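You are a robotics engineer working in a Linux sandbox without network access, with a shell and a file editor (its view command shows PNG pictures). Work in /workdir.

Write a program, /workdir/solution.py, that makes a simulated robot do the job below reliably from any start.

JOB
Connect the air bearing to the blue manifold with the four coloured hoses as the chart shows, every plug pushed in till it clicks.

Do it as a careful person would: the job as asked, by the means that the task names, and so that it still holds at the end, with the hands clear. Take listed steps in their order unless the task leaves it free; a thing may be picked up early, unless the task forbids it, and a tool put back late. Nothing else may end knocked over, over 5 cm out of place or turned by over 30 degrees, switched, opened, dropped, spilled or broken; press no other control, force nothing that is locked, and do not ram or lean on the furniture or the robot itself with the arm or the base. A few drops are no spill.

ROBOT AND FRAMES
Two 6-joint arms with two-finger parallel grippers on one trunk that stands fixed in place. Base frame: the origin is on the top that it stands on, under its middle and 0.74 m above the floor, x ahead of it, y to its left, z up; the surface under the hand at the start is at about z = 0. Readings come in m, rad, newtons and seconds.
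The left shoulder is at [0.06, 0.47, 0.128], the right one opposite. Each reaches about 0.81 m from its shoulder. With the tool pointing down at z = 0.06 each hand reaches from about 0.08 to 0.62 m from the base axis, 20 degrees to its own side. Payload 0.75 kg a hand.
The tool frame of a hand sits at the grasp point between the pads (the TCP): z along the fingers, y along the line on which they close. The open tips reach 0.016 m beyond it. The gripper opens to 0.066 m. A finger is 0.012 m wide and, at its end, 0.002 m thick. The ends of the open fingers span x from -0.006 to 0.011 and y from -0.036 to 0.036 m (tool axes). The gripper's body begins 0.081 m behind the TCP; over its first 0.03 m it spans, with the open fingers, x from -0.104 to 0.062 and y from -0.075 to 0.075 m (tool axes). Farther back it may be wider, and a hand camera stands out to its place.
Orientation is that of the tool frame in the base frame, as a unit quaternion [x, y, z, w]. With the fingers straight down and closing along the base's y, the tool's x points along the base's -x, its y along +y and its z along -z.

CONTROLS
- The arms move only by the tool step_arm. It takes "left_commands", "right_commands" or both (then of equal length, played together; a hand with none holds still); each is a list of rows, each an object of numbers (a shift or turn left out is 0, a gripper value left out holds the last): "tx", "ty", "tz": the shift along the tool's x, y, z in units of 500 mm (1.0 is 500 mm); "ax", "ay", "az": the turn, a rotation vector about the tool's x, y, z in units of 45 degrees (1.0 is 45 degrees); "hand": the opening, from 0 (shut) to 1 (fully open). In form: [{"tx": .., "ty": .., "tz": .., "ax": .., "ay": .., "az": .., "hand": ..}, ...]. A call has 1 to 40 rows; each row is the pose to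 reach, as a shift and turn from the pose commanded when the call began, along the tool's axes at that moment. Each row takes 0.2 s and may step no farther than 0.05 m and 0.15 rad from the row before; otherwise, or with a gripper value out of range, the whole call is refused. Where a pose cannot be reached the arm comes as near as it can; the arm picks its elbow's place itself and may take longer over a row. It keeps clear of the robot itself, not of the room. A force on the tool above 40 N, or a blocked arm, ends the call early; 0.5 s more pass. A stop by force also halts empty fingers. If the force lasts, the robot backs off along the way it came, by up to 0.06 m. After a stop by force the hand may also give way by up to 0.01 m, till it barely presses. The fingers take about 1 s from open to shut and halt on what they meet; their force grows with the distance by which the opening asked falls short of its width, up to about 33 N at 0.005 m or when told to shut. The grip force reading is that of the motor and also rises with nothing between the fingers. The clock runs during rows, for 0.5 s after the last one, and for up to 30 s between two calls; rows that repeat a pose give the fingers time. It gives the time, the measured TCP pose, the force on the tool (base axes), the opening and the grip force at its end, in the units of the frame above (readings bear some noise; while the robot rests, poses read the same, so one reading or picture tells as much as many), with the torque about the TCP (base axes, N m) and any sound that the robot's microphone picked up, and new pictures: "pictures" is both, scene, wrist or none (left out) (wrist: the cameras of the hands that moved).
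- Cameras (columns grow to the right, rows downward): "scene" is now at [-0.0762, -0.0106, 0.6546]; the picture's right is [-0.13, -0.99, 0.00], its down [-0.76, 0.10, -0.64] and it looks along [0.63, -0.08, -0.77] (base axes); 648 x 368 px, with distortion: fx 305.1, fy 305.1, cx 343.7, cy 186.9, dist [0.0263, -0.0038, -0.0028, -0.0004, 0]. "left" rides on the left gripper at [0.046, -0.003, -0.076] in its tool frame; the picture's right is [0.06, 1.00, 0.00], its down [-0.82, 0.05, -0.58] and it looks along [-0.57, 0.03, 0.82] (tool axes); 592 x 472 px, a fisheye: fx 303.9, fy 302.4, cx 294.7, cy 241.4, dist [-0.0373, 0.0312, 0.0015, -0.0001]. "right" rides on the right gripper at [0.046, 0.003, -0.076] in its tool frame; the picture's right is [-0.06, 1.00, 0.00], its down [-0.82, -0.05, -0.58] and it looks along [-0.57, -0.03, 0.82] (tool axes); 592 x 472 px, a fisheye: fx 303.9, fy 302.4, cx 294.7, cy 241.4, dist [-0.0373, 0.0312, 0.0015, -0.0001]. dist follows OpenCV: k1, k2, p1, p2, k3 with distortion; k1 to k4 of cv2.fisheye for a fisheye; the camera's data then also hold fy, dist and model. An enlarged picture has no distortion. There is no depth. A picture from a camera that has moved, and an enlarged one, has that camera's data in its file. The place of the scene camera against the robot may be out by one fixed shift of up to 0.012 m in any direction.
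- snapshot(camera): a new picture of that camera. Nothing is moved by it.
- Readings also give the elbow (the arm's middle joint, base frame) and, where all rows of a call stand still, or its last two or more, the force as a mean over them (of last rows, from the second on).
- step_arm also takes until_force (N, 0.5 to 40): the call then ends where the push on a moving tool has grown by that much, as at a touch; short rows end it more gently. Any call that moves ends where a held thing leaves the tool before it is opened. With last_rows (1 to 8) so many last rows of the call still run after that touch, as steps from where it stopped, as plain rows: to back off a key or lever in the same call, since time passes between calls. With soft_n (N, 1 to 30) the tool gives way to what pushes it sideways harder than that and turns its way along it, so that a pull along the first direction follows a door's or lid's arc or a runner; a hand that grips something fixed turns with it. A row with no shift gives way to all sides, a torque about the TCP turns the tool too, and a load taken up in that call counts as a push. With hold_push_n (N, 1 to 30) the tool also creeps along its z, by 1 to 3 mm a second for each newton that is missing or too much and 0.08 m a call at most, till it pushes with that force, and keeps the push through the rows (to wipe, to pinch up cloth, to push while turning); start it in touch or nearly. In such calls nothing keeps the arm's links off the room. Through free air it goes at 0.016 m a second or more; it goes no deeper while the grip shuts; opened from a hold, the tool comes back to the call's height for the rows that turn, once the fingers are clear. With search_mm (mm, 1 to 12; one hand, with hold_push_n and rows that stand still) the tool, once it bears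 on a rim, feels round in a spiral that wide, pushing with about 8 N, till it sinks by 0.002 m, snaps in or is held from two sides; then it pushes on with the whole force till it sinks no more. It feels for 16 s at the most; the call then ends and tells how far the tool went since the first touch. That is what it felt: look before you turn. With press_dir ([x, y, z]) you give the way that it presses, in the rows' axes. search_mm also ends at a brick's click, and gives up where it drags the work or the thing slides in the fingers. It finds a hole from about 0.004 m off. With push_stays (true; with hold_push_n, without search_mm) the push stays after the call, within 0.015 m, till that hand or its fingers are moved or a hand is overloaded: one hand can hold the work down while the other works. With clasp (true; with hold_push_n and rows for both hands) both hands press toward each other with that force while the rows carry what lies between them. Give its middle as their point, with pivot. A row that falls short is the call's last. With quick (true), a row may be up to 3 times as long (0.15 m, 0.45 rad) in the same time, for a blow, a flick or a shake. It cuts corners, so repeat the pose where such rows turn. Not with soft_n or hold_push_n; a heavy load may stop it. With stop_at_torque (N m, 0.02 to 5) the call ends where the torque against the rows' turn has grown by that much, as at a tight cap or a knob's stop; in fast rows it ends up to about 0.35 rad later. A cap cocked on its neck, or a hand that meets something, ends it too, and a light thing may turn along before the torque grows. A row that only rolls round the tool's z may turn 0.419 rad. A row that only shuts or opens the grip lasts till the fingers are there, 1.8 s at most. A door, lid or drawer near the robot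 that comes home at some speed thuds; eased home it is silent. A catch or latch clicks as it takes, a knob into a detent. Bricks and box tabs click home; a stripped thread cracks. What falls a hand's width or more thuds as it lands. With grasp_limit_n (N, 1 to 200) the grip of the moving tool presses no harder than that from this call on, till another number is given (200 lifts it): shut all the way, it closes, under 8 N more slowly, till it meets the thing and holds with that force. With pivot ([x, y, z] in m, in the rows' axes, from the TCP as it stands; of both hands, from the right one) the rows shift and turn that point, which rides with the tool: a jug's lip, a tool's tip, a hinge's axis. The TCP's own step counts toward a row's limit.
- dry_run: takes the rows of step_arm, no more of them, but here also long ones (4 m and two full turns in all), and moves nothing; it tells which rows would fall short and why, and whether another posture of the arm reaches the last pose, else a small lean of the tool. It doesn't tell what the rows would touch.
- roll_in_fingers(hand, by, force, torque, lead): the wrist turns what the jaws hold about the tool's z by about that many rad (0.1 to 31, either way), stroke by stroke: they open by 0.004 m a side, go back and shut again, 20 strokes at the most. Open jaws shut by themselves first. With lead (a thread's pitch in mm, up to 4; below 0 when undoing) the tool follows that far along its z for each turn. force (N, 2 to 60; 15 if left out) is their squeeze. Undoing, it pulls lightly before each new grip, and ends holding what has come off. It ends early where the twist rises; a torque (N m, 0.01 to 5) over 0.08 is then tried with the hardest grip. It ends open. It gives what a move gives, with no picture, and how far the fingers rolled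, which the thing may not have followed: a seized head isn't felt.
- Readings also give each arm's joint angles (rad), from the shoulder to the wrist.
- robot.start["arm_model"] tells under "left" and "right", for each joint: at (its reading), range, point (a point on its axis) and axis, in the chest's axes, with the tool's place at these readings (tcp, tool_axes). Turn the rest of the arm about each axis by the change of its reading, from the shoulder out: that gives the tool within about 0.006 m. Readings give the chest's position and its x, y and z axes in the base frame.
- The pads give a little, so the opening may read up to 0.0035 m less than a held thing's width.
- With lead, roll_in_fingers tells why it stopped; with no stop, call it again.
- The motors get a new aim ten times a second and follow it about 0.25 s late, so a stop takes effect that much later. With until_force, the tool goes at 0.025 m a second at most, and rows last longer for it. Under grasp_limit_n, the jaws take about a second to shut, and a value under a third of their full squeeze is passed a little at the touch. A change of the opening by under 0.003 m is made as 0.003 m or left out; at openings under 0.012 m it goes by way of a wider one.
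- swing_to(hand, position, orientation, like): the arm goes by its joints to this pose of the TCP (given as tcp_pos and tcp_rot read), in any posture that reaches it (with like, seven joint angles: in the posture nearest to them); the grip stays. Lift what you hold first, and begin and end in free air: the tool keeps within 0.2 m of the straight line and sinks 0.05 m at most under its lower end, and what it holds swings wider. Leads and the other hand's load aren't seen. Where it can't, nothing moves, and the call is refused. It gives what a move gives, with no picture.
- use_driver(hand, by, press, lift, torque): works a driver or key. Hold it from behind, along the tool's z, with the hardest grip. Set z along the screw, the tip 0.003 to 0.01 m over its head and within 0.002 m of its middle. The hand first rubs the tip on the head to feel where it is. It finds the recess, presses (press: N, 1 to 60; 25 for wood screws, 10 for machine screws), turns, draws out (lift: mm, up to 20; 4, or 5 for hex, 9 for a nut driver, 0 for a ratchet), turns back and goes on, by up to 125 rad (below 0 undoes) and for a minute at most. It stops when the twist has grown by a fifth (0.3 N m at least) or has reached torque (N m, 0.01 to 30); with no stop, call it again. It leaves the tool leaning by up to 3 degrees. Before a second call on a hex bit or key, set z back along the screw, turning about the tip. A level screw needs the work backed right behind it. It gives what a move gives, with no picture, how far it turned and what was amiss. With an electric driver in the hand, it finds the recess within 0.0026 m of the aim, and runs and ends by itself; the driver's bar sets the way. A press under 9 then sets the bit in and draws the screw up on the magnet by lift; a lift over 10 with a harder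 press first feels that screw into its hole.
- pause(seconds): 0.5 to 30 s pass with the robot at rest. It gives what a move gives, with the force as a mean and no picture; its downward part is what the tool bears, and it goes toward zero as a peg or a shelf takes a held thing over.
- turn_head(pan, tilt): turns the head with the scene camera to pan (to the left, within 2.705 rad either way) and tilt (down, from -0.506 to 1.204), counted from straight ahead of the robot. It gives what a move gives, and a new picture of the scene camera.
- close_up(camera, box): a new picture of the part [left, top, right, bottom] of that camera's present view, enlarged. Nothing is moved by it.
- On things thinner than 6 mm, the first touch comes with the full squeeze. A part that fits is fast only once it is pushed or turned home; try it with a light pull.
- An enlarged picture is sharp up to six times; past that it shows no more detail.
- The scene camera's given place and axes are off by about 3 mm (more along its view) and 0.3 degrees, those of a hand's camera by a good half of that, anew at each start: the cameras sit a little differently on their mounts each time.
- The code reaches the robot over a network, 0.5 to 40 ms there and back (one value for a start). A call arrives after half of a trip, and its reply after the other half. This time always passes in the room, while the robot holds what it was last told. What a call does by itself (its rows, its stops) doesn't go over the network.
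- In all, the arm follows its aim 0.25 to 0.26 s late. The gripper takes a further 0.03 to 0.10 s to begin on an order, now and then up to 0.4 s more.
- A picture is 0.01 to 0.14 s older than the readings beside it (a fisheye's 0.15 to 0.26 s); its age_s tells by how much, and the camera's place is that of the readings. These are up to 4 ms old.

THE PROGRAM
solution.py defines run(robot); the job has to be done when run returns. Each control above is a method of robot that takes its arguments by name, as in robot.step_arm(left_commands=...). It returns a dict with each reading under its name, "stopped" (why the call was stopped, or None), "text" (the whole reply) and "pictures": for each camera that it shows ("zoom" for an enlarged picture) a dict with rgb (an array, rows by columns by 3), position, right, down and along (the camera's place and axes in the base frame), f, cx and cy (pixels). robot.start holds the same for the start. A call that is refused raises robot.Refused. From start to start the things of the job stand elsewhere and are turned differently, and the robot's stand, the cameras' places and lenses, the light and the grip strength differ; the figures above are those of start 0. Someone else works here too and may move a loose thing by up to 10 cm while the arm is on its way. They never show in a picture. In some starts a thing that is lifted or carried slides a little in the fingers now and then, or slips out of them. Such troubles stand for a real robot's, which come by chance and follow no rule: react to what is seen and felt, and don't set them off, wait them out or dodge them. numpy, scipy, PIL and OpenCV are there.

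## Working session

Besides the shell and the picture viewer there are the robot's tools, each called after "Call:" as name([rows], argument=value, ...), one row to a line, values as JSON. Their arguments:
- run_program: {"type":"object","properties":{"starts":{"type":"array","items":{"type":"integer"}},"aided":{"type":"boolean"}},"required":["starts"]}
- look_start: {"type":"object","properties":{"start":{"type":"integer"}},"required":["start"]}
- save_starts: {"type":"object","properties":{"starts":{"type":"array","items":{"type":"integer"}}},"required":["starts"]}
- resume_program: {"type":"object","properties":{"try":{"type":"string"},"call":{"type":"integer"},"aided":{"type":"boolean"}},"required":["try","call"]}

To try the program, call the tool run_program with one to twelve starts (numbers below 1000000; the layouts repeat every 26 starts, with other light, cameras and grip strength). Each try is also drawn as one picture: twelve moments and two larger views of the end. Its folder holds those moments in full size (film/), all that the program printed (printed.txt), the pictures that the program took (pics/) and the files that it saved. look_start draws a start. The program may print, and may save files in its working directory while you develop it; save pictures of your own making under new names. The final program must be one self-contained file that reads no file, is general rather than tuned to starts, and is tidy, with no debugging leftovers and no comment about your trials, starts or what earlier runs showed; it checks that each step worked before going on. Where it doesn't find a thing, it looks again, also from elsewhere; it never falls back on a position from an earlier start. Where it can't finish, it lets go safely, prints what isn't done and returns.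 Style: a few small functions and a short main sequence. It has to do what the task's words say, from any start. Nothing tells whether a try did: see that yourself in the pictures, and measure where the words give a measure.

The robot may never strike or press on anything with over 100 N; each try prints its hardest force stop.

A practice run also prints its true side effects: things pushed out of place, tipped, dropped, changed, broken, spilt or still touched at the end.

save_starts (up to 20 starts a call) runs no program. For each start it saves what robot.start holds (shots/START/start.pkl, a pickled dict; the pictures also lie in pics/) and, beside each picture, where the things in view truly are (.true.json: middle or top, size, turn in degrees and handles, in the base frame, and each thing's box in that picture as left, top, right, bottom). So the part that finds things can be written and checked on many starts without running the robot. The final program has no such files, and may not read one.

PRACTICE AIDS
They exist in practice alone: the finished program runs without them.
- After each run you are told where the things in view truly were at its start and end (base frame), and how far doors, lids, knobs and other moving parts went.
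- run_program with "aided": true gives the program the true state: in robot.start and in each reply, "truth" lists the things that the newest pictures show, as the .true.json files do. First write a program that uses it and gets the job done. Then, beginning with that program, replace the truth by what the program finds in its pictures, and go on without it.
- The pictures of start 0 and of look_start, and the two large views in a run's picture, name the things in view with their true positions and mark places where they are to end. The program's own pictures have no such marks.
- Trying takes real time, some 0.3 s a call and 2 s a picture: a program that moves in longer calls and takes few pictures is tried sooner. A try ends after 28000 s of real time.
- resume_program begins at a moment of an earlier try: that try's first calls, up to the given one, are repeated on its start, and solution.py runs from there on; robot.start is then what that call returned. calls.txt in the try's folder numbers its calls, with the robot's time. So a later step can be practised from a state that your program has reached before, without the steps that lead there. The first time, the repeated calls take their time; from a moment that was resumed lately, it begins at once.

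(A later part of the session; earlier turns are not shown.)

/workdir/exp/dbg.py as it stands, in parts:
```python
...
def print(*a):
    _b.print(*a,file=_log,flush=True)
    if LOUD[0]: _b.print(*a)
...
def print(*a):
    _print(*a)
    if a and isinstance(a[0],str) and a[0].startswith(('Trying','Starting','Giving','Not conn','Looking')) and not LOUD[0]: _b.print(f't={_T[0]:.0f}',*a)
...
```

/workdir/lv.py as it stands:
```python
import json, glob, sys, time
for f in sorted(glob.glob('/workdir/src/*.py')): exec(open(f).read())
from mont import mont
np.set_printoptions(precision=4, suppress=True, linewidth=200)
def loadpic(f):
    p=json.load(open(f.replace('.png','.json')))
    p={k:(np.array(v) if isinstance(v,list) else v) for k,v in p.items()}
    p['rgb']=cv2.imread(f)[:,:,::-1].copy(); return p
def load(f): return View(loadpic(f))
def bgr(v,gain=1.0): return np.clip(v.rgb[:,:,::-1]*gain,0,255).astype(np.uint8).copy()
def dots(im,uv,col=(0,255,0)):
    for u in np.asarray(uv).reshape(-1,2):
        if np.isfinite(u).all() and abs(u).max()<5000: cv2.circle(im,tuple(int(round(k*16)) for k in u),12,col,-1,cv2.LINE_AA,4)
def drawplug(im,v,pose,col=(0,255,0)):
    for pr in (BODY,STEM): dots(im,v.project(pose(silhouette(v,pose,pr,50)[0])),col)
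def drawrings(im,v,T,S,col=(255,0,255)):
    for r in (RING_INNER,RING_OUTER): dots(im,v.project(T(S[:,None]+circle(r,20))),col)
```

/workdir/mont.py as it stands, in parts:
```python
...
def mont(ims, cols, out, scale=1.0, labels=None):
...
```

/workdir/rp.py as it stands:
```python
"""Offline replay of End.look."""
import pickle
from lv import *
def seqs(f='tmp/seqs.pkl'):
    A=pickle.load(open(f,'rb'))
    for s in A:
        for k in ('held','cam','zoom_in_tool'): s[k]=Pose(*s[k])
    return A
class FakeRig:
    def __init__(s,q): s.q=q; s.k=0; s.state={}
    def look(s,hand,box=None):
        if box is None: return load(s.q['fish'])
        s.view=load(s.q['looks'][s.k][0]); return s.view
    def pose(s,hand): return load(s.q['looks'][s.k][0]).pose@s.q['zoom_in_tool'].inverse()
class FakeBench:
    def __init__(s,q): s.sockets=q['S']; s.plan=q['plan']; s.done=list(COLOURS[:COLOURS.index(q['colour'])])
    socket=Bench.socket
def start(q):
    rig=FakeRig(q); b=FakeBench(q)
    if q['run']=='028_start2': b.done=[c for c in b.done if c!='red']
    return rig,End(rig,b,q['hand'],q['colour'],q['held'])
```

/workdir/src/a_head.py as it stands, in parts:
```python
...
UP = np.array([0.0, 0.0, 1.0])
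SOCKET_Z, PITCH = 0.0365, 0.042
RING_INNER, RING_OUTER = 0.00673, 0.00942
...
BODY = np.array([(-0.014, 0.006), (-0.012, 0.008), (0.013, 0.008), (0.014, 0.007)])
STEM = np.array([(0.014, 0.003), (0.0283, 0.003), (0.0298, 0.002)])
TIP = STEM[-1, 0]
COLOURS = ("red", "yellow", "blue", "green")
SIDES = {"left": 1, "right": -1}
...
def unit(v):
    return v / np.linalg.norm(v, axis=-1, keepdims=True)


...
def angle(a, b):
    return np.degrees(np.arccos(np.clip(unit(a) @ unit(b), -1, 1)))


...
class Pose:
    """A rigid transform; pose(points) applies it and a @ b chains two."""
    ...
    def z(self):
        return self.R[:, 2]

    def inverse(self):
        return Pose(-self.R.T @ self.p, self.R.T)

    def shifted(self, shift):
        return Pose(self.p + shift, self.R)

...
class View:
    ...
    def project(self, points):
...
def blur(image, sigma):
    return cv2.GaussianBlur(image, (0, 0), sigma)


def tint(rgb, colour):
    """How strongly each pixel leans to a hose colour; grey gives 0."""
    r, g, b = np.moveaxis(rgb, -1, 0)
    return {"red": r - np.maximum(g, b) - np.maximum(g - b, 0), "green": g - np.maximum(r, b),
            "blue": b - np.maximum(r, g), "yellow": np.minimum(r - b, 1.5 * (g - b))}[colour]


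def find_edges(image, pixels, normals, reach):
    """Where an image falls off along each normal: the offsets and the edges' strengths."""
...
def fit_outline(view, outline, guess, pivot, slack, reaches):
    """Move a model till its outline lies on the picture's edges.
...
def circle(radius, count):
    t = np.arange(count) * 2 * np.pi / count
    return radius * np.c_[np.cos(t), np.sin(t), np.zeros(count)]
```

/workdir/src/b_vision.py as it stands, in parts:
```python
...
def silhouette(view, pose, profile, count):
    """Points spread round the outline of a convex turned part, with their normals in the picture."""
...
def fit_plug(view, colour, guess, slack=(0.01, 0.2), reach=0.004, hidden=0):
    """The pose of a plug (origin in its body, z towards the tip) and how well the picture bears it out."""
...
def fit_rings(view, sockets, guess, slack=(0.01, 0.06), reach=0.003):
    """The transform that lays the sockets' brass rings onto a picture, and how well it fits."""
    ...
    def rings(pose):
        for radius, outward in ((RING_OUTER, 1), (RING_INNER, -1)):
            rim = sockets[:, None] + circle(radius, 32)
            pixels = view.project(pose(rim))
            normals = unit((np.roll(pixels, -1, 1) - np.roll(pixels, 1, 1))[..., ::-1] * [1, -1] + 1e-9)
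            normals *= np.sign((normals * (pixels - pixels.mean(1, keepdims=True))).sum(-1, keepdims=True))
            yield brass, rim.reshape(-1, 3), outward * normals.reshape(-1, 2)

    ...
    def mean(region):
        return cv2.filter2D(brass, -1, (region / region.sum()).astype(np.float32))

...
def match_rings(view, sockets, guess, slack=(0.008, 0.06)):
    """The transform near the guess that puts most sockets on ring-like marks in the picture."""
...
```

View /workdir/tmp/m.png

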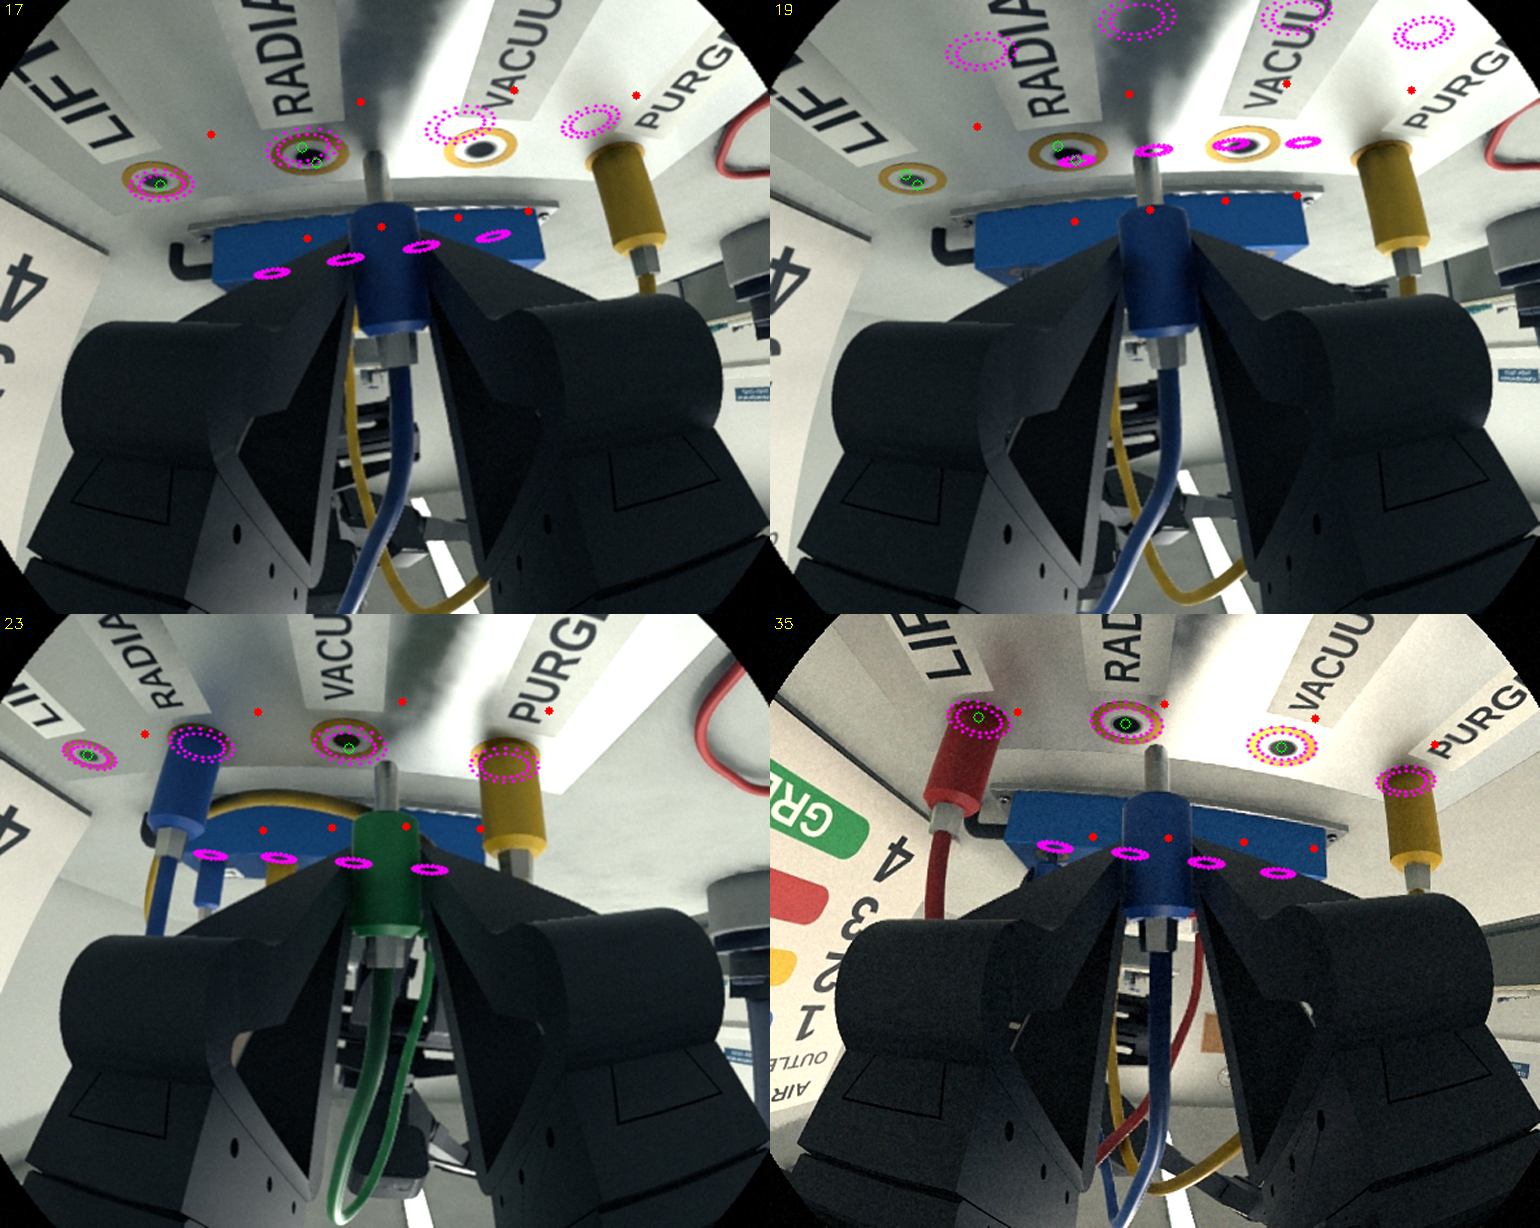

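```bash
cd /workdir && cat > t17.py <<'EOF'
from rp import *
A=seqs(); R=pickle.load(open('tmp/ringfits.pkl','rb'))
def outline(view,colour,hidden):
    smooth = blur(view.rgb, 0.8)
    tinted, even = tint(smooth, colour), 20 * np.sqrt(smooth + 5)
    both=np.dstack([even, 2 * tinted])
    def f(pose):
        points, normals = silhouette(view, pose, BODY, 120)
        eye = pose.inverse()(view.pose.p)
        behind = (points[:, 2] * eye[2] > 0) & (np.abs(points @ unit(np.cross(UP, eye))) < 0.005)
        yield both, points[~behind], normals[~behind]
        points, normals = silhouette(view, pose, STEM, 70)
        free = (points[:, 2] > STEM[0, 0] + 0.003) & (points[:, 2] < TIP - hidden + 1e-6)
        yield even, points[free], normals[free]
    return f
def variant(name,v,q,pose,err,last):
    sunk=-(err.inverse()@pose@last)(TIP*UP)[2]+SOCKET_Z
    if name=='old': return fit_plug(v,q['colour'],pose@last,hidden=sunk+0.001)
    sl={'a':0.0002,'b':0.0005,'c':0.0001}[name]
    return fit_outline(v,outline(v,q['colour'],sunk+0.0005 if sunk>0.002 else 0),pose@q['held'],-0.006*UP,(sl,0.1),[0.0015,0.001,0.0006,0.0004,0.0003])
res={}
for name in sys.argv[1:]:
  for i,q in enumerate(A):
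    if i in (17,19): continue
    rig,e=start(q); last=q['held']
    for k,(f,n,F) in enumerate(q['looks']):
        v=load(f); pose=v.pose@q['zoom_in_tool'].inverse(); err=Pose(*R[i][k][:2])
        pl,ql=variant(name,v,q,pose,err,last); last=pose.inverse()@pl; pl=err.inverse()@pl
        off=pl(TIP*UP)-e.socket; at=off-pl.z*off[2]/pl.z[2]; sg=-SIDES[q['hand']]
        res[i,k]=np.r_[off[0]*1e3,off[1]*sg*1e3,off[2]*1e3,at[0]*1e3,at[1]*sg*1e3,np.degrees(pl.z[0]),np.degrees(pl.z[1])*sg,ql,(last(-0.006*UP)-q['held'](-0.006*UP))*1e3,angle(last.z,UP)-angle(q['held'].z,UP)]
  pickle.dump(res,open(f'tmp/plugfits_{name}.pkl','wb'))
EOF
cat > t18.py <<'EOF'
from rp import *
A=seqs(); np.set_printoptions(precision=1)
for name in sys.argv[1:]:
    res=pickle.load(open(f'tmp/plugfits_{name}.pkl','rb')); print('==',name)
    for h in SIDES:
        for c in COLOURS:
            X=np.array([r for (i,k),r in res.items() if A[i]['hand']==h and A[i]['colour']==c and r[2]<-3.5])
            Y=np.array([r for (i,k),r in res.items() if A[i]['hand']==h and A[i]['colour']==c and k<3])
            print(h[0],c[0],'in hole at x,y mean',X[:,3:5].mean(0),'sd',X[:,3:5].std(0),'max',np.abs(X[:,4]).max().round(1),'tilt y',X[:,6].mean().round(1),X[:,6].std().round(1),'dp',X[:,8:].mean(0),X[:,8:].std(0),'| air',Y[:,8:].mean(0),Y[:,8:].std(0))
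    for i,ks in ((29,(3,4,5,6,7)),(35,(3,4,5,6,7)),(42,(3,)),(48,(3,4,5,6))): print(i,*[res[i,k][:3] for k in ks])
EOF
(python3 t17.py old a & python3 t17.py b c; wait); python3 t18.py old b a c
```

```text
== old
l r in hole at x,y mean [0.  0.7] sd [0.1 0.4] max 1.9 tilt y -0.0 1.0 dp [ 0.9  0.  -0.5 -0.3] [0.5 0.8 0.5 1.6] | air [ 1.1 -0.1 -0.6 -0.6] [0.4 0.8 0.4 0.6]
l y in hole at x,y mean [-0.   0.5] sd [0.1 0.4] max 1.8 tilt y 0.0 1.4 dp [0.5 0.1 0.1 0.2] [0.5 0.6 0.5 2.3] | air [0.5 0.1 0.2 0.8] [0.5 0.6 0.7 0.7]
l b in hole at x,y mean [-0.1  0.4] sd [0.3 1.5] max 7.3 tilt y 0.4 1.4 dp [ 1.2  0.2 -0.7 -2.1] [0.8 0.9 1.1 1.8] | air [ 0.9  0.  -0.4 -0.5] [0.3 0.8 0.5 0.4]
l g in hole at x,y mean [0.  0.8] sd [0.1 0.6] max 2.4 tilt y -0.1 1.4 dp [ 0.6  0.6 -0.  -3. ] [0.6 0.4 0.8 1.9] | air [ 0.5  0.2  0.2 -0.9] [0.5 0.7 0.8 1.1]
r r in hole at x,y mean [-0.1 -0.3] sd [0.1 0.8] max 1.7 tilt y 0.7 1.5 dp [ 0.  -0.   0.5  1.1] [0.7 0.6 0.5 3.3] | air [ 0.2 -0.1  0.3  0.9] [0.6 0.6 0.5 1.3]
r y in hole at x,y mean [-0.1 -0.2] sd [0.1 0.7] max 1.7 tilt y 0.3 1.2 dp [ 0.4 -0.2 -0.1  0.7] [0.8 0.4 0.4 3.5] | air [ 0.4 -0.2 -0.3  0. ] [0.7 0.4 0.6 0.8]
r b in hole at x,y mean [-0.1 -0.9] sd [0.2 1.5] max 5.0 tilt y 0.3 1.7 dp [-0.2  0.2 -0.2  1.2] [0.8 0.6 0.8 3. ] | air [ 0.2 -0.1 -0.1 -0.1] [0.6 0.6 0.5 1. ]
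r g in hole at x,y mean [-0.  -0.2] sd [0.1 0.7] max 1.6 tilt y 0.3 1.7 dp [-0.1  0.4 -0.1  0.9] [0.2 0.7 0.7 1.6] | air [ 0.1  0.3 -0.5 -0.5] [0.2 0.5 0.6 0.5]
29 [-0.1  2.6 -0.6] [-0.1  1.1 -0.3] [-0.4  1.9 -0.4] [-0.3  0.2 -0.5] [-0.3  0.9 -0.6]
35 [-0.6  2.3 -0.3] [-0.6  2.3 -0.3] [-0.5  1.8 -0.3] [-0.6  1.8 -0.5] [ 0.1 -1.7 -5. ]
42 [ 3.6  2.5 -0.3]
48 [-0.9  0.5 -0.8] [-0.8  0.4 -1.1] [-0.8  0.5 -1.1] [-0.1 -1.  -4.1]
== b
l r in hole at x,y mean [0.1 0.4] sd [0.3 0.7] max 2.2 tilt y -2.2 2.1 dp [ 0.4 -0.2  0.   2. ] [0.1 0.4 0.1 1.4] | air [ 0.4 -0.3  0.1  1.2] [0.1 0.4 0.1 1.3]
l y in hole at x,y mean [-0.2  0.6] sd [0.6 1. ] max 3.2 tilt y -0.2 1.9 dp [0.2 0.  0.1 0.5] [0.2 0.4 0.1 1.8] | air [ 0.2 -0.   0.1  0.7] [0.2 0.3 0.1 1.2]
l b in hole at x,y mean [-0.1  0.1] sd [0.5 0.7] max 2.0 tilt y -2.4 2.0 dp [ 0.5 -0.   0.1  0.8] [0.2 0.4 0.2 1.8] | air [ 0.4 -0.2  0.1  0.7] [0.2 0.4 0.1 0.9]
l g in hole at x,y mean [ 0.1 -0.3] sd [0.2 1.4] max 3.7 tilt y -3.0 3.4 dp [ 0.2  0.4  0.1 -0. ] [0.2 0.3 0.1 2. ] | air [0.4 0.1 0.1 0.1] [0.3 0.6 0.1 0.6]
r r in hole at x,y mean [-0.1 -0.2] sd [0.3 0.7] max 2.1 tilt y 1.3 2.3 dp [ 0.1 -0.   0.2  0.4] [0.5 0.5 0.2 2. ] | air [ 0.  -0.1  0.1  0.1] [0.4 0.6 0.2 1. ]
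r y in hole at x,y mean [-0.  -0.2] sd [0.1 0.5] max 1.3 tilt y -0.3 2.3 dp [ 0.2 -0.1  0.   1.3] [0.6 0.4 0.2 2. ] | air [ 0.2 -0.2  0.1  0.5] [0.5 0.4 0.2 1.3]
r b in hole at x,y mean [-0.1 -0.4] sd [0.3 1.1] max 2.3 tilt y 1.0 1.7 dp [-0.2  0.2 -0.1  0.5] [0.4 0.6 0.2 2.4] | air [ 0.1  0.  -0.   0.6] [0.5 0.5 0.2 1.6]
r g in hole at x,y mean [-0.1 -0.2] sd [0.2 0.8] max 2.2 tilt y 0.3 1.5 dp [-0.1  0.4 -0.1  1. ] [0.3 0.6 0.2 1.1] | air [ 0.   0.3 -0.1  0.1] [0.3 0.5 0.2 0.6]
29 [-0.1  2.9 -0.1] [-0.1  3.   0.1] [-0.3  2.9  0.1] [-0.4  3.4 -0.1] [-0.3  2.8 -0.2]
35 [-0.6  2.7 -0.4] [-0.7  2.8 -0.4] [-1.   3.5 -0.4] [-1.   5.1 -0.3] [-0.6  1.5 -4.9]
42 [ 3.3  1.8 -0.4]
48 [-0.8  2.3 -0.9] [-0.8  1.8 -1.2] [-0.5  3.5 -1.1] [-0.1 -0.5 -4.1]
== a
l r in hole at x,y mean [0.1 0.7] sd [0.4 0.9] max 2.3 tilt y -1.9 1.0 dp [ 0.1 -0.1  0.   1.7] [0.1 0.1 0.  1.4] | air [ 0.1 -0.1  0.   2. ] [0.1 0.1 0.  1.7]
l y in hole at x,y mean [-0.2  0.5] sd [0.9 1.1] max 3.0 tilt y -0.4 2.0 dp [0.  0.  0.  0.6] [0.1 0.2 0.  1.9] | air [0.  0.  0.  1.1] [0.1 0.2 0.  1.3]
l b in hole at x,y mean [-0.1 -0.4] sd [0.5 1.2] max 2.5 tilt y -3.8 2.0 dp [ 0.1 -0.   0.   2.2] [0.1 0.1 0.  1.3] | air [ 0.1 -0.1  0.   1.7] [0.1 0.2 0.1 1.1]
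l g in hole at x,y mean [ 0.3 -0.8] sd [0.1 1.3] max 4.4 tilt y -4.3 3.6 dp [0.1 0.1 0.  1.2] [0.1 0.1 0.  2.4] | air [0.1 0.1 0.  1.5] [0.  0.2 0.  1.5]
r r in hole at x,y mean [-0.2 -0.5] sd [0.5 1.1] max 2.6 tilt y 0.8 3.8 dp [-0.  -0.1 -0.   0.9] [0.1 0.2 0.  2.6] | air [ 0.  -0.1 -0.   0.2] [0.1 0.3 0.  1. ]
r y in hole at x,y mean [ 0. -0.] sd [0.3 1.5] max 3.2 tilt y -0.0 4.7 dp [ 0.   0.  -0.   1.1] [0.1 0.3 0.1 3.8] | air [-0.  -0.1 -0.   1.2] [0.1 0.3 0.  2.3]
r b in hole at x,y mean [-0.1  0.4] sd [0.6 1.1] max 1.9 tilt y 2.6 2.9 dp [-0.1  0.1 -0.  -1.1] [0.1 0.3 0.  2.7] | air [-0.   0.1 -0.   0.3] [0.1 0.2 0.  2. ]
r g in hole at x,y mean [-0.3 -0.3] sd [0.4 1.3] max 3.0 tilt y 0.2 2.1 dp [-0.   0.  -0.   1.2] [0.2 0.2 0.1 2.3] | air [-0.1  0.1 -0.   0.3] [0.2 0.2 0.1 0.7]
29 [ 0.  3. -0.] [-0.1  3.4 -0.1] [-0.4  4.3 -0.5] [-0.4  4.4 -0.5] [-0.4  4.3 -0.6]
35 [-0.5  1.1  0.7] [-0.8  3.   0.5] [-1.1  3.4  0.5] [-1.   4.   0.5] [-1.4  2.2 -4.2]
42 [ 3.2  1.5 -0.2]
48 [-0.8  1.8 -0.9] [-0.6  2.4 -1.2] [-0.5  3.3 -1.1] [-0.1 -0.5 -4.1]
== c
l r in hole at x,y mean [0.  0.8] sd [0.5 1.1] max 2.7 tilt y -1.8 1.5 dp [ 0.  -0.   0.   1.6] [0.  0.  0.  1.3] | air [ 0.  -0.   0.   2.4] [0.  0.  0.  1.6]
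l y in hole at x,y mean [-0.3  0.6] sd [1.  1.5] max 4.0 tilt y -0.2 2.5 dp [0.  0.  0.  0.5] [0.  0.1 0.  2. ] | air [0.  0.  0.  1.2] [0.  0.1 0.  1.4]
l b in hole at x,y mean [-0.1 -0.4] sd [0.5 1.3] max 2.7 tilt y -3.8 2.2 dp [ 0.  -0.   0.   2.2] [0.  0.  0.  1.8] | air [ 0.  -0.   0.   2.2] [0.  0.  0.  1.1]
l g in hole at x,y mean [ 0.3 -1. ] sd [0.2 1.1] max 3.9 tilt y -4.8 3.3 dp [0.  0.  0.  1.8] [0.  0.  0.  2.2] | air [0.  0.  0.  1.8] [0.  0.  0.  1.4]
r r in hole at x,y mean [-0.2 -0.3] sd [0.6 1.1] max 2.9 tilt y 1.2 3.8 dp [-0.  -0.   0.   0.5] [0.  0.1 0.  2.5] | air [ 0.  -0.   0.   0.2] [0.  0.  0.  1.2]
r y in hole at x,y mean [-0.   0.5] sd [0.3 1.4] max 3.3 tilt y 1.0 4.4 dp [-0.  -0.  -0.   0.1] [0.  0.1 0.  3.5] | air [-0.  -0.  -0.   1.1] [0.  0.1 0.  2.3]
r b in hole at x,y mean [-0.1  0.6] sd [0.7 1.2] max 2.7 tilt y 3.2 3.0 dp [-0.   0.  -0.  -1.6] [0.  0.1 0.  3.1] | air [ 0.   0.  -0.   0.3] [0.  0.1 0.  2. ]
r g in hole at x,y mean [-0.4 -0.3] sd [0.5 1.7] max 3.2 tilt y 0.2 2.9 dp [0.  0.  0.  1.2] [0.  0.1 0.  3.4] | air [-0.   0.  -0.  -0.1] [0.  0.1 0.  1.3]
29 [ 0.   3.2 -0.1] [-0.2  3.8 -0.2] [-0.4  4.3 -0.5] [-0.3  4.5 -0.5] [-0.4  3.7 -0.6]
35 [-0.6  1.6  0.6] [-0.8  2.8  0.6] [-0.9  2.9  0.5] [-1.1  4.4  0.5] [-2.   2.5 -4.2]
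42 [ 3.3  1.3 -0.1]
48 [-0.7  3.1 -0.7] [-0.7  1.7 -1.1] [-0.2  3.2 -1. ] [ 0.  -0.1 -4.1]
```

```bash
cd /workdir && python3 - <<'EOF'
s=open('t17.py').read()
s=s.replace("sl={'a':0.0002,'b':0.0005,'c':0.0001}[name]","sl={'a':0.0002,'b':0.0005,'c':0.0001,'d':0.002,'e':0.002,'f':0.001}[name]").replace("pose@q['held'],-0.006","pose@(last if name=='e' else q['held']),-0.006")
open('t17.py','w').write(s)
EOF
(python3 t17.py d f & python3 t17.py e; wait); python3 t18.py d e f
cat > t15.py <<'EOF'
from rp import *
A=seqs(); ims=[];names=[]
for i,ks in ((13,(7,)),(35,(9,)),(50,(8,)),(20,(9,)),(6,(9,)),(40,(11,))):
    rig,e=start(A[i])
    for k in range(max(ks)+1):
        rig.k=k; e.look()
        if k in ks:
            v=rig.view; im=bgr(v,1.6); pl=rig.pose(0)@e.plug
            c=v.project(pl(0.004*UP)).astype(int); s=3
            im=cv2.resize(im[c[1]-130:c[1]+120,c[0]-80:c[0]+80],None,fx=s,fy=s,interpolation=cv2.INTER_CUBIC)
            f=lambda P:(v.project(P)-(c-[80,130])+0.5)*s-0.5
            for pr in (BODY,STEM): dots(im,f(pl(silhouette(v,pl,pr,60)[0])),(0,255,0))
            ims.append(im); names.append(f'{i}.{k} {np.round(e.offset*1000,1)} F{A[i]["looks"][k][2]:.0f}')
mont(ims,3,'tmp/m.png',1,names)
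EOF
python3 t15.py
```

```text
== d
l r in hole at x,y mean [0.1 0.7] sd [0.3 0.5] max 2.5 tilt y -0.1 1.0 dp [ 0.8 -0.2 -0.5 -0.1] [0.4 0.5 0.4 1. ] | air [ 1.  -0.2 -0.4 -0.4] [0.4 0.7 0.4 0.5]
l y in hole at x,y mean [-0.2  0.5] sd [0.6 0.9] max 3.0 tilt y -0.1 1.7 dp [ 0.4 -0.   0.1  0.4] [0.4 0.4 0.4 1.6] | air [ 0.5 -0.1  0.   0.1] [0.5 0.4 0.5 1.2]
l b in hole at x,y mean [-0.1  0.4] sd [0.4 0.8] max 2.1 tilt y -0.7 1.6 dp [ 0.8 -0.  -0.3 -0.9] [0.3 0.5 0.5 1.6] | air [ 0.8 -0.2 -0.4 -0.4] [0.3 0.5 0.5 0.7]
l g in hole at x,y mean [0.1 0.2] sd [0.2 1.1] max 2.6 tilt y -1.3 1.7 dp [ 0.5  0.4 -0.1 -1.6] [0.6 0.3 0.6 0.9] | air [ 0.5  0.1  0.1 -0.1] [0.5 0.6 0.6 0.4]
r r in hole at x,y mean [-0.1 -0.2] sd [0.3 0.6] max 1.4 tilt y 1.0 1.5 dp [ 0.  -0.   0.4  0.8] [0.6 0.6 0.6 2.4] | air [ 0.1 -0.1  0.2  0.4] [0.6 0.6 0.4 1.6]
r y in hole at x,y mean [-0. -0.] sd [0.1 0.5] max 1.7 tilt y 0.4 1.3 dp [ 0.3 -0.1 -0.   0.6] [0.8 0.4 0.5 2.4] | air [ 0.4 -0.2 -0.2  0.1] [0.7 0.4 0.5 0.9]
r b in hole at x,y mean [-0.1 -0.4] sd [0.3 1.2] max 2.8 tilt y 0.9 2.2 dp [-0.2  0.2 -0.1  0.6] [0.5 0.6 0.4 2.4] | air [ 0.2 -0.  -0.2  0.2] [0.7 0.6 0.4 1.1]
r g in hole at x,y mean [-0.  -0.1] sd [0.1 0.7] max 1.5 tilt y 0.7 1.5 dp [-0.1  0.4 -0.2  0.6] [0.3 0.7 0.6 1. ] | air [ 0.1  0.3 -0.4 -0.2] [0.2 0.5 0.5 0.4]
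29 [0.  2.1 0.4] [-0.2  2.7  0.2] [-0.4  2.5  0.2] [-0.4  3.4 -0.2] [-0.3  2.8  0.1]
35 [-0.6  2.9 -0.4] [-0.9  4.4 -0.4] [-1.2  5.1 -0.3] [-1.1  5.5 -0.3] [-1.   2.7 -5.2]
42 [ 3.4  2.2 -0.6]
48 [-0.8  2.2 -0.9] [-0.7  1.8 -1.1] [-0.5  3.5 -1.1] [-0.1 -0.4 -4.1]
== e
l r in hole at x,y mean [0.  0.9] sd [0.1 0.4] max 2.4 tilt y 0.2 0.7 dp [ 0.9  0.  -0.5 -0.5] [0.5 0.8 0.5 1.5] | air [ 1.  -0.1 -0.4 -0.4] [0.4 0.8 0.4 0.4]
l y in hole at x,y mean [0.  0.4] sd [0.2 0.7] max 3.3 tilt y 0.4 1.5 dp [ 0.6 -0.  -0.2 -0.2] [0.5 0.5 0.6 2.2] | air [ 0.6 -0.1 -0.1  0.1] [0.6 0.5 0.5 1.3]
l b in hole at x,y mean [-0.1  0.9] sd [0.3 0.5] max 1.9 tilt y 0.9 1.2 dp [ 1.   0.2 -0.5 -2.6] [0.3 0.9 0.4 1.6] | air [ 0.9 -0.1 -0.3 -0.3] [0.3 0.7 0.5 0.4]
l g in hole at x,y mean [0.  0.9] sd [0.1 0.5] max 2.0 tilt y 0.0 1.1 dp [ 0.5  0.6  0.  -3.1] [0.6 0.4 0.8 1.6] | air [0.4 0.2 0.3 0. ] [0.5 0.6 0.8 0.2]
r r in hole at x,y mean [-0.1 -0.2] sd [0.1 0.9] max 1.7 tilt y 0.6 1.2 dp [-0.  -0.   0.6  1.2] [0.7 0.6 0.4 3.1] | air [ 0.2 -0.1  0.3  0.7] [0.6 0.6 0.5 1.2]
r y in hole at x,y mean [-0.1 -0.1] sd [0.1 0.7] max 1.6 tilt y 0.4 0.8 dp [ 0.3 -0.2 -0.1  0.6] [0.8 0.4 0.4 3.3] | air [ 0.4 -0.2 -0.2 -0.1] [0.7 0.4 0.6 0.8]
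r b in hole at x,y mean [-0.  -0.8] sd [0.2 1.2] max 3.2 tilt y 0.1 1.3 dp [-0.3  0.2 -0.   1.4] [0.5 0.6 0.6 2.9] | air [ 0.2 -0.  -0.2 -0.1] [0.6 0.6 0.5 1. ]
r g in hole at x,y mean [-0.  -0.2] sd [0.1 0.7] max 1.6 tilt y 0.4 1.3 dp [-0.1  0.4 -0.1  0.9] [0.2 0.7 0.7 1.3] | air [ 0.1  0.3 -0.4 -0.4] [0.2 0.5 0.5 0.4]
29 [-0.2  4.  -0.6] [-0.3  3.9 -0.5] [-0.5  3.2 -0.3] [-0.4  2.4 -0.5] [-0.4  1.9 -0.7]
35 [-0.6  2.9 -0.4] [-0.6  2.7 -0.4] [-0.6  2.5 -0.3] [-0.6  2.8 -0.4] [ 0.1 -1.4 -5. ]
42 [ 3.6  1.7 -0.3]
48 [-0.9  0.9 -0.7] [-0.8  1.5 -1. ] [-0.8  1.3 -1. ] [-0.1 -0.9 -4.1]
== f
l r in hole at x,y mean [0.1 0.7] sd [0.3 0.7] max 2.7 tilt y -0.9 1.5 dp [ 0.6 -0.2 -0.1  0.7] [0.3 0.5 0.3 1.1] | air [ 0.8 -0.2 -0.1 -0.1] [0.3 0.7 0.3 0.5]
l y in hole at x,y mean [-0.2  0.5] sd [0.6 0.8] max 3.3 tilt y -0.2 1.7 dp [ 0.3 -0.   0.1  0.4] [0.4 0.4 0.2 1.6] | air [ 0.4 -0.1  0.1  0.5] [0.4 0.4 0.3 1.3]
l b in hole at x,y mean [-0.1  0.3] sd [0.5 0.8] max 2.4 tilt y -1.4 1.8 dp [ 0.6 -0.  -0.1 -0.2] [0.3 0.5 0.3 1.7] | air [ 0.6 -0.2 -0.1  0.2] [0.2 0.5 0.4 0.8]
l g in hole at x,y mean [ 0.1 -0. ] sd [0.2 1.4] max 3.7 tilt y -2.2 2.4 dp [ 0.4  0.4 -0.  -0.8] [0.4 0.3 0.4 1.3] | air [ 0.4  0.1  0.1 -0.1] [0.4 0.6 0.4 0.3]
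r r in hole at x,y mean [-0.1 -0.2] sd [0.3 0.7] max 1.9 tilt y 1.1 1.7 dp [ 0.1 -0.   0.3  0.7] [0.6 0.6 0.4 2.3] | air [ 0.1 -0.1  0.2  0.4] [0.5 0.6 0.4 1.7]
r y in hole at x,y mean [-0.  -0.1] sd [0.1 0.5] max 1.4 tilt y 0.2 1.4 dp [ 0.3 -0.1 -0.   0.8] [0.7 0.4 0.3 2.2] | air [ 0.4 -0.2 -0.1  0.2] [0.7 0.4 0.4 0.9]
r b in hole at x,y mean [-0.1 -0.4] sd [0.3 1.2] max 2.7 tilt y 1.0 2.1 dp [-0.2  0.2 -0.   0.5] [0.5 0.6 0.3 2.3] | air [ 0.2  0.  -0.1  0.3] [0.6 0.5 0.3 1.2]
r g in hole at x,y mean [-0.  -0.2] sd [0.1 0.7] max 1.7 tilt y 0.4 1.5 dp [-0.1  0.4 -0.1  0.8] [0.3 0.7 0.5 1. ] | air [ 0.1  0.3 -0.3  0. ] [0.3 0.5 0.4 0.6]
29 [-0.1  2.7  0. ] [-0.2  2.7  0.2] [-0.4  2.9  0.1] [-0.4  2.7  0. ] [-0.3  2.5 -0. ]
35 [-0.6  3.  -0.4] [-0.9  4.1 -0.5] [-1.2  4.5 -0.5] [-1.1  4.6 -0.5] [-0.8  2.4 -5.1]
42 [ 3.5  1.9 -0.5]
48 [-0.8  2.3 -0.9] [-0.7  1.9 -1.2] [-0.5  3.5 -1.1] [-0.1 -0.4 -4.1]
```

View /workdir/tmp/m.png

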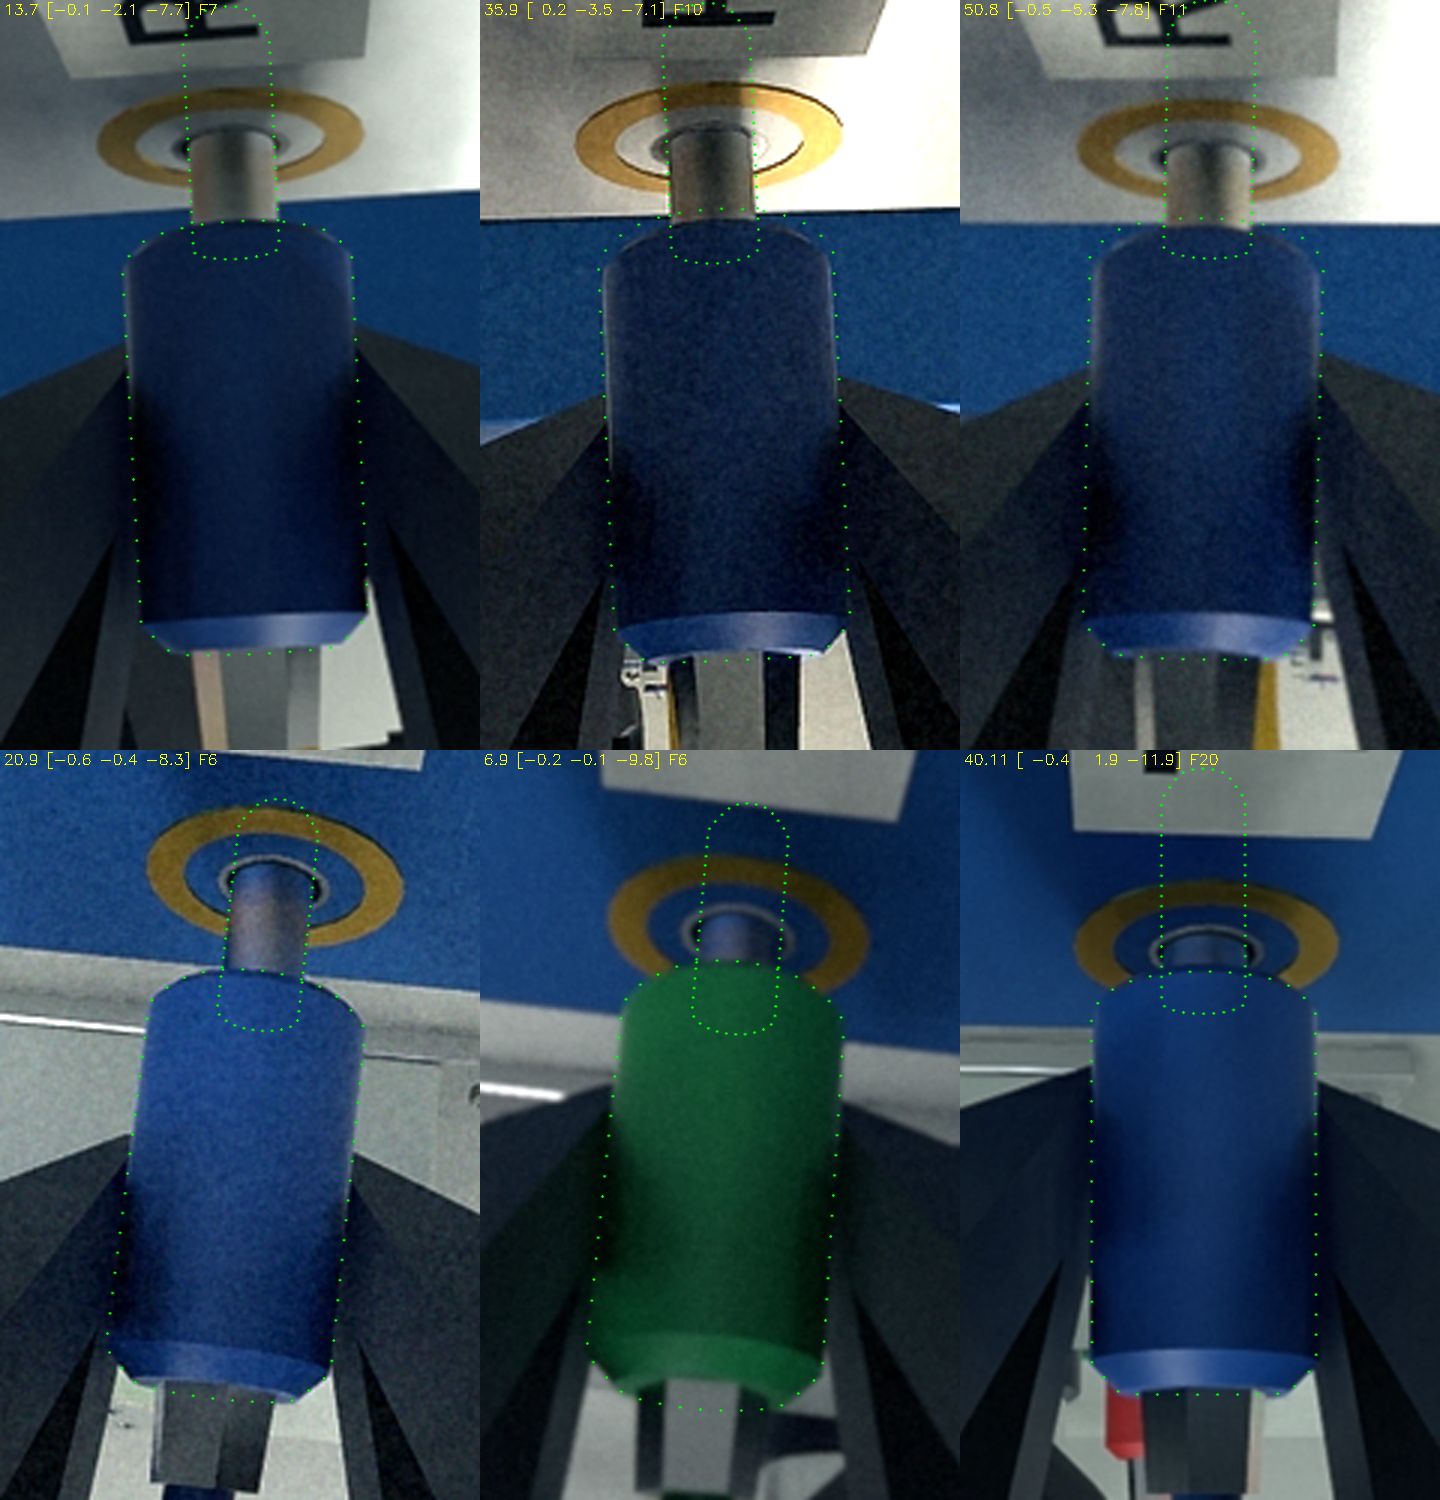

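```bash
cd /workdir && cat > t19.py <<'EOF'
from rp import *
A=seqs(); rng=np.random.default_rng(int(sys.argv[1]))
def locate(v,rings,guess):
    return max((fit_rings(v,rings,match_rings(v,rings,guess.shifted(UP*dz))) for dz in (0,0.012,-0.01)),key=lambda f:f[1])
for i,q in enumerate(A):
    rig,e=start(q); v=load(q['fish']); t=time.time()
    err,ql=locate(v,e.rings,Pose()); t=time.time()-t
    z=load(q['looks'][0][0]); e2,q2=fit_rings(z,e.rings,err)
    out=[]
    for _ in range(2):
        g=err.shifted(rng.uniform(-1,1,3)*[0.025,0.012,0.012]); e3,q3=locate(v,e.rings,g)
        d=np.linalg.norm(e3(e.socket)-err(e.socket))*1000
        if d>3: out.append(f'BAD {d:.0f} q{q3:.2f} {np.round((g.p-err.p)*1000)}')
    if out or q2<0.3 or ql<0.25: print(i,q['hand'][0],q['colour'],f'q {ql:.2f} zoom {q2:.2f} t {t:.1f}',np.round((err(e.socket)-e.socket)*1000),np.round((e2(e.socket)-err(e.socket))*1000,1),*out)
EOF
time python3 t19.py 1
```

```text
4 l blue q 0.29 zoom 0.27 t 0.5 [1. 7. 5.] [0.1 0.3 0.3]
6 l green q 0.25 zoom 0.27 t 0.5 [1. 7. 4.] [ 0.  -0.1  0. ] BAD 42 q0.22 [-23.   1.  -1.] BAD 42 q0.21 [-22.   3.   8.]
7 r green q 0.30 zoom 0.28 t 0.4 [6. 7. 5.] [-0.1  0.   0.1]
10 l yellow q 0.32 zoom 0.26 t 0.5 [ 5. -9.  6.] [-0.5 -0.   0.7]
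12 l blue q 0.29 zoom 0.19 t 0.5 [ 4. -9.  7.] [0.1 0.1 0.3]
16 l blue q 0.34 zoom 0.25 t 0.5 [ 4. -2. 12.] [ 0.3 -0.1  0.5]
17 r blue q 0.20 zoom 0.28 t 0.5 [14. -3. 16.] [-0.1  0.1  0.1]
18 l blue q 0.37 zoom 0.22 t 0.5 [ 4. -2. 12.] [ 0.1 -0.1  0.6]
19 r blue q 0.31 zoom 0.23 t 0.5 [16. -4. 16.] [-0.1  0.   0.2]
20 l blue q 0.34 zoom 0.27 t 0.5 [ 4. -2. 11.] [0.2 0.3 1.4]
23 r green q 0.32 zoom 0.26 t 0.5 [15. -3. 15.] [-0.1 -0.   0.1]
25 r red q 0.37 zoom 0.19 t 0.5 [ 9. -3.  6.] [-0.1 -0.   0.1]
29 r blue q 0.29 zoom 0.25 t 0.5 [ 9. -2.  6.] [-0.1  0.1  0.1]
31 r red q 0.37 zoom 0.22 t 0.5 [ 9. -1.  9.] [-0.2 -0.3  0.3]
32 l yellow q 0.30 zoom 0.29 t 0.5 [ 5. -2.  1.] [0.1 0.1 0.1]
34 l blue q 0.29 zoom 0.29 t 0.5 [ 4. -1. -1.] [0.1 0.4 0.6]
57 l green q 0.30 zoom 0.30 t 0.5 [ 1. 11. -5.] [ 0.5 -0.3  0.5]
58 r green q 0.24 zoom 0.30 t 0.5 [-2.  9.  3.] [-0.1 -0.2  0.1] BAD 42 q0.16 [21.  0. -5.]
real	1m32.970s
user	1m30.099s
sys	0m3.511s
```

```bash
cd /workdir && cat > t20.py <<'EOF'
from rp import *
A=seqs(); R=pickle.load(open('tmp/ringfits.pkl','rb'))
def support(v,rings,err):
    brass = tint(blur(v.rgb, 0.8), "yellow"); out=[]
    for radius, outward in ((RING_OUTER, 1), (RING_INNER, -1)):
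        px=v.project(err(rings[0]+circle(radius,32))); n=unit((np.roll(px,-1,0)-np.roll(px,1,0))[:,::-1]*[1,-1]); n*=np.sign((n*(px-px.mean(0))).sum(-1,keepdims=True))
        o,s=find_edges(brass,px,outward*n,2.5); out.append(np.clip(s/5-0.4,0,1)*(np.abs(o)<1.6))
    return np.mean(out)
for i,q in enumerate(A):
    rig,e=start(q)
    S=[support(load(f),e.rings,Pose(*R[i][k][:2])) for k,(f,n,F) in enumerate(q['looks'])]
    if min(S)<0.45: print(i,q['hand'][0],q['colour'],' '.join(f'{s*10:.0f}' for s in S))
EOF
time python3 t20.py
```

```text
0 l red 5 4 4 4 4 4 5 3 3 4 2 5 3
1 r red 5 6 7 6 5 4 5 4 4 5 4 4 4 4
2 l yellow 5 5 6 4 5 5 4 5 5 4 4 4 3
3 r yellow 5 6 7 6 5 5 6 6 6 5 4
4 l blue 5 5 6 5 5 5 4 5 5 5 6 4 5
5 r blue 7 2 8 5 5 5 5 5 5 5 5 4 4 5 3 3
6 l green 5 6 6 5 4 5 5 6 4 4 4 5 4
7 r green 8 5 6 5 5 4 4 4 4 4 3 3 4 3
8 l red 6 4 5 5 3 4 5 5 5 5 4 5 4
10 l yellow 8 5 6 5 4 5 5 5 6 5 5 4 5 5
11 r yellow 8 8 7 6 7 7 6 6 5 5 4 6 5
12 l blue 5 5 7 5 5 4 5
13 r blue 7 6 6 6 5 3 4 4
14 l yellow 5 6 7 5 6 5 4 6 5 5 5 5 4 4 3
15 r yellow 7 8 8 6 6 5 6 5 6 3
16 l blue 7 5 5 7 6 6 6 5 4
17 r blue 0 0 0 0
19 r blue 0 0 0
20 l blue 6 6 6 6 4 6 5 4 5 1 4 5 4 4 4 4
21 r blue 8 5 8 6 5 6 5 5 5 4 4 5 5
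23 r green 6 5 5 3
24 l red 6 6 7 6 5 5 5 6 6 6 4 5
25 r red 7 7 6 7 7 6 6 5 5 5 5 5 4 4
26 l yellow 6 7 7 5 5 5 6 5 5 5 6 5 4
27 r yellow 8 8 9 7 7 7 7 6 5 4 6
29 r blue 8 6 8 5 3 4 4 5
30 l red 5 6 7 4 5 5 5 5 4 5 5 5
31 r red 5 6 8 7 6 6 5 6 6 5 6 6 5 4 4 4
32 l yellow 6 6 5 6 5 5 4 4 5 5 5 4 4 3 3 4
33 r yellow 7 7 8 6 6 7 5 6 5 5 5 3 5 5
34 l blue 5 4 4 5 4 4 5 4
35 r blue 4 5 7 5 6 6 5 7 5 6
36 l red 7 6 6 5 5 5 5 5 4 4 4 3
37 r red 7 7 7 5 4 5 5 5 4 4 5 4
38 l yellow 6 6 7 5 6 6 6 5 5 5 4 4
40 l blue 5 7 6 5 5 5 4 5 4 4 4 3
41 r blue 6 7 7 6 4 4 5 4 4 3 3
43 l green 6 7 7 5 5 5 6 5 5 4 4 4
44 r green 6 5 6 4 4 5 5 5 4 3 2
45 l red 7 6 7 5 4 5 5 5 6 4 5 5
46 r red 8 8 8 5 5 6 5 5 5 6 5 4 4 5 4 4
47 l yellow 7 6 6 6 6 6 5 6 6 5 5 5 4
48 r yellow 9 9 8 7 7 6 6 5 6 5 5 5 6 5 4
50 r blue 7 6 5 6 5 4 4 3 4
51 l red 6 5 6 5 5 5 4 5 5 5 5 3 3 4
52 r red 9 8 8 6 7 6 6 5 5 6 5 5 4
53 l yellow 5 5 6 4 5 5 6 5 5 5 5 5 5
54 r yellow 8 8 8 7 7 6 6 6 6 5 4
55 l blue 5 7 5 5 5 5 5 4 6 3 3 4 5 3
56 r blue 8 5 6 5 5 3 4 4 5 3
57 l green 5 6 4 4 4 5 5 5 5 5 4 5 4
58 r green 7 7 7 3 4 3 4 3 3 3 3 2
real	0m13.757s
user	0m11.143s
sys	0m2.755s
```

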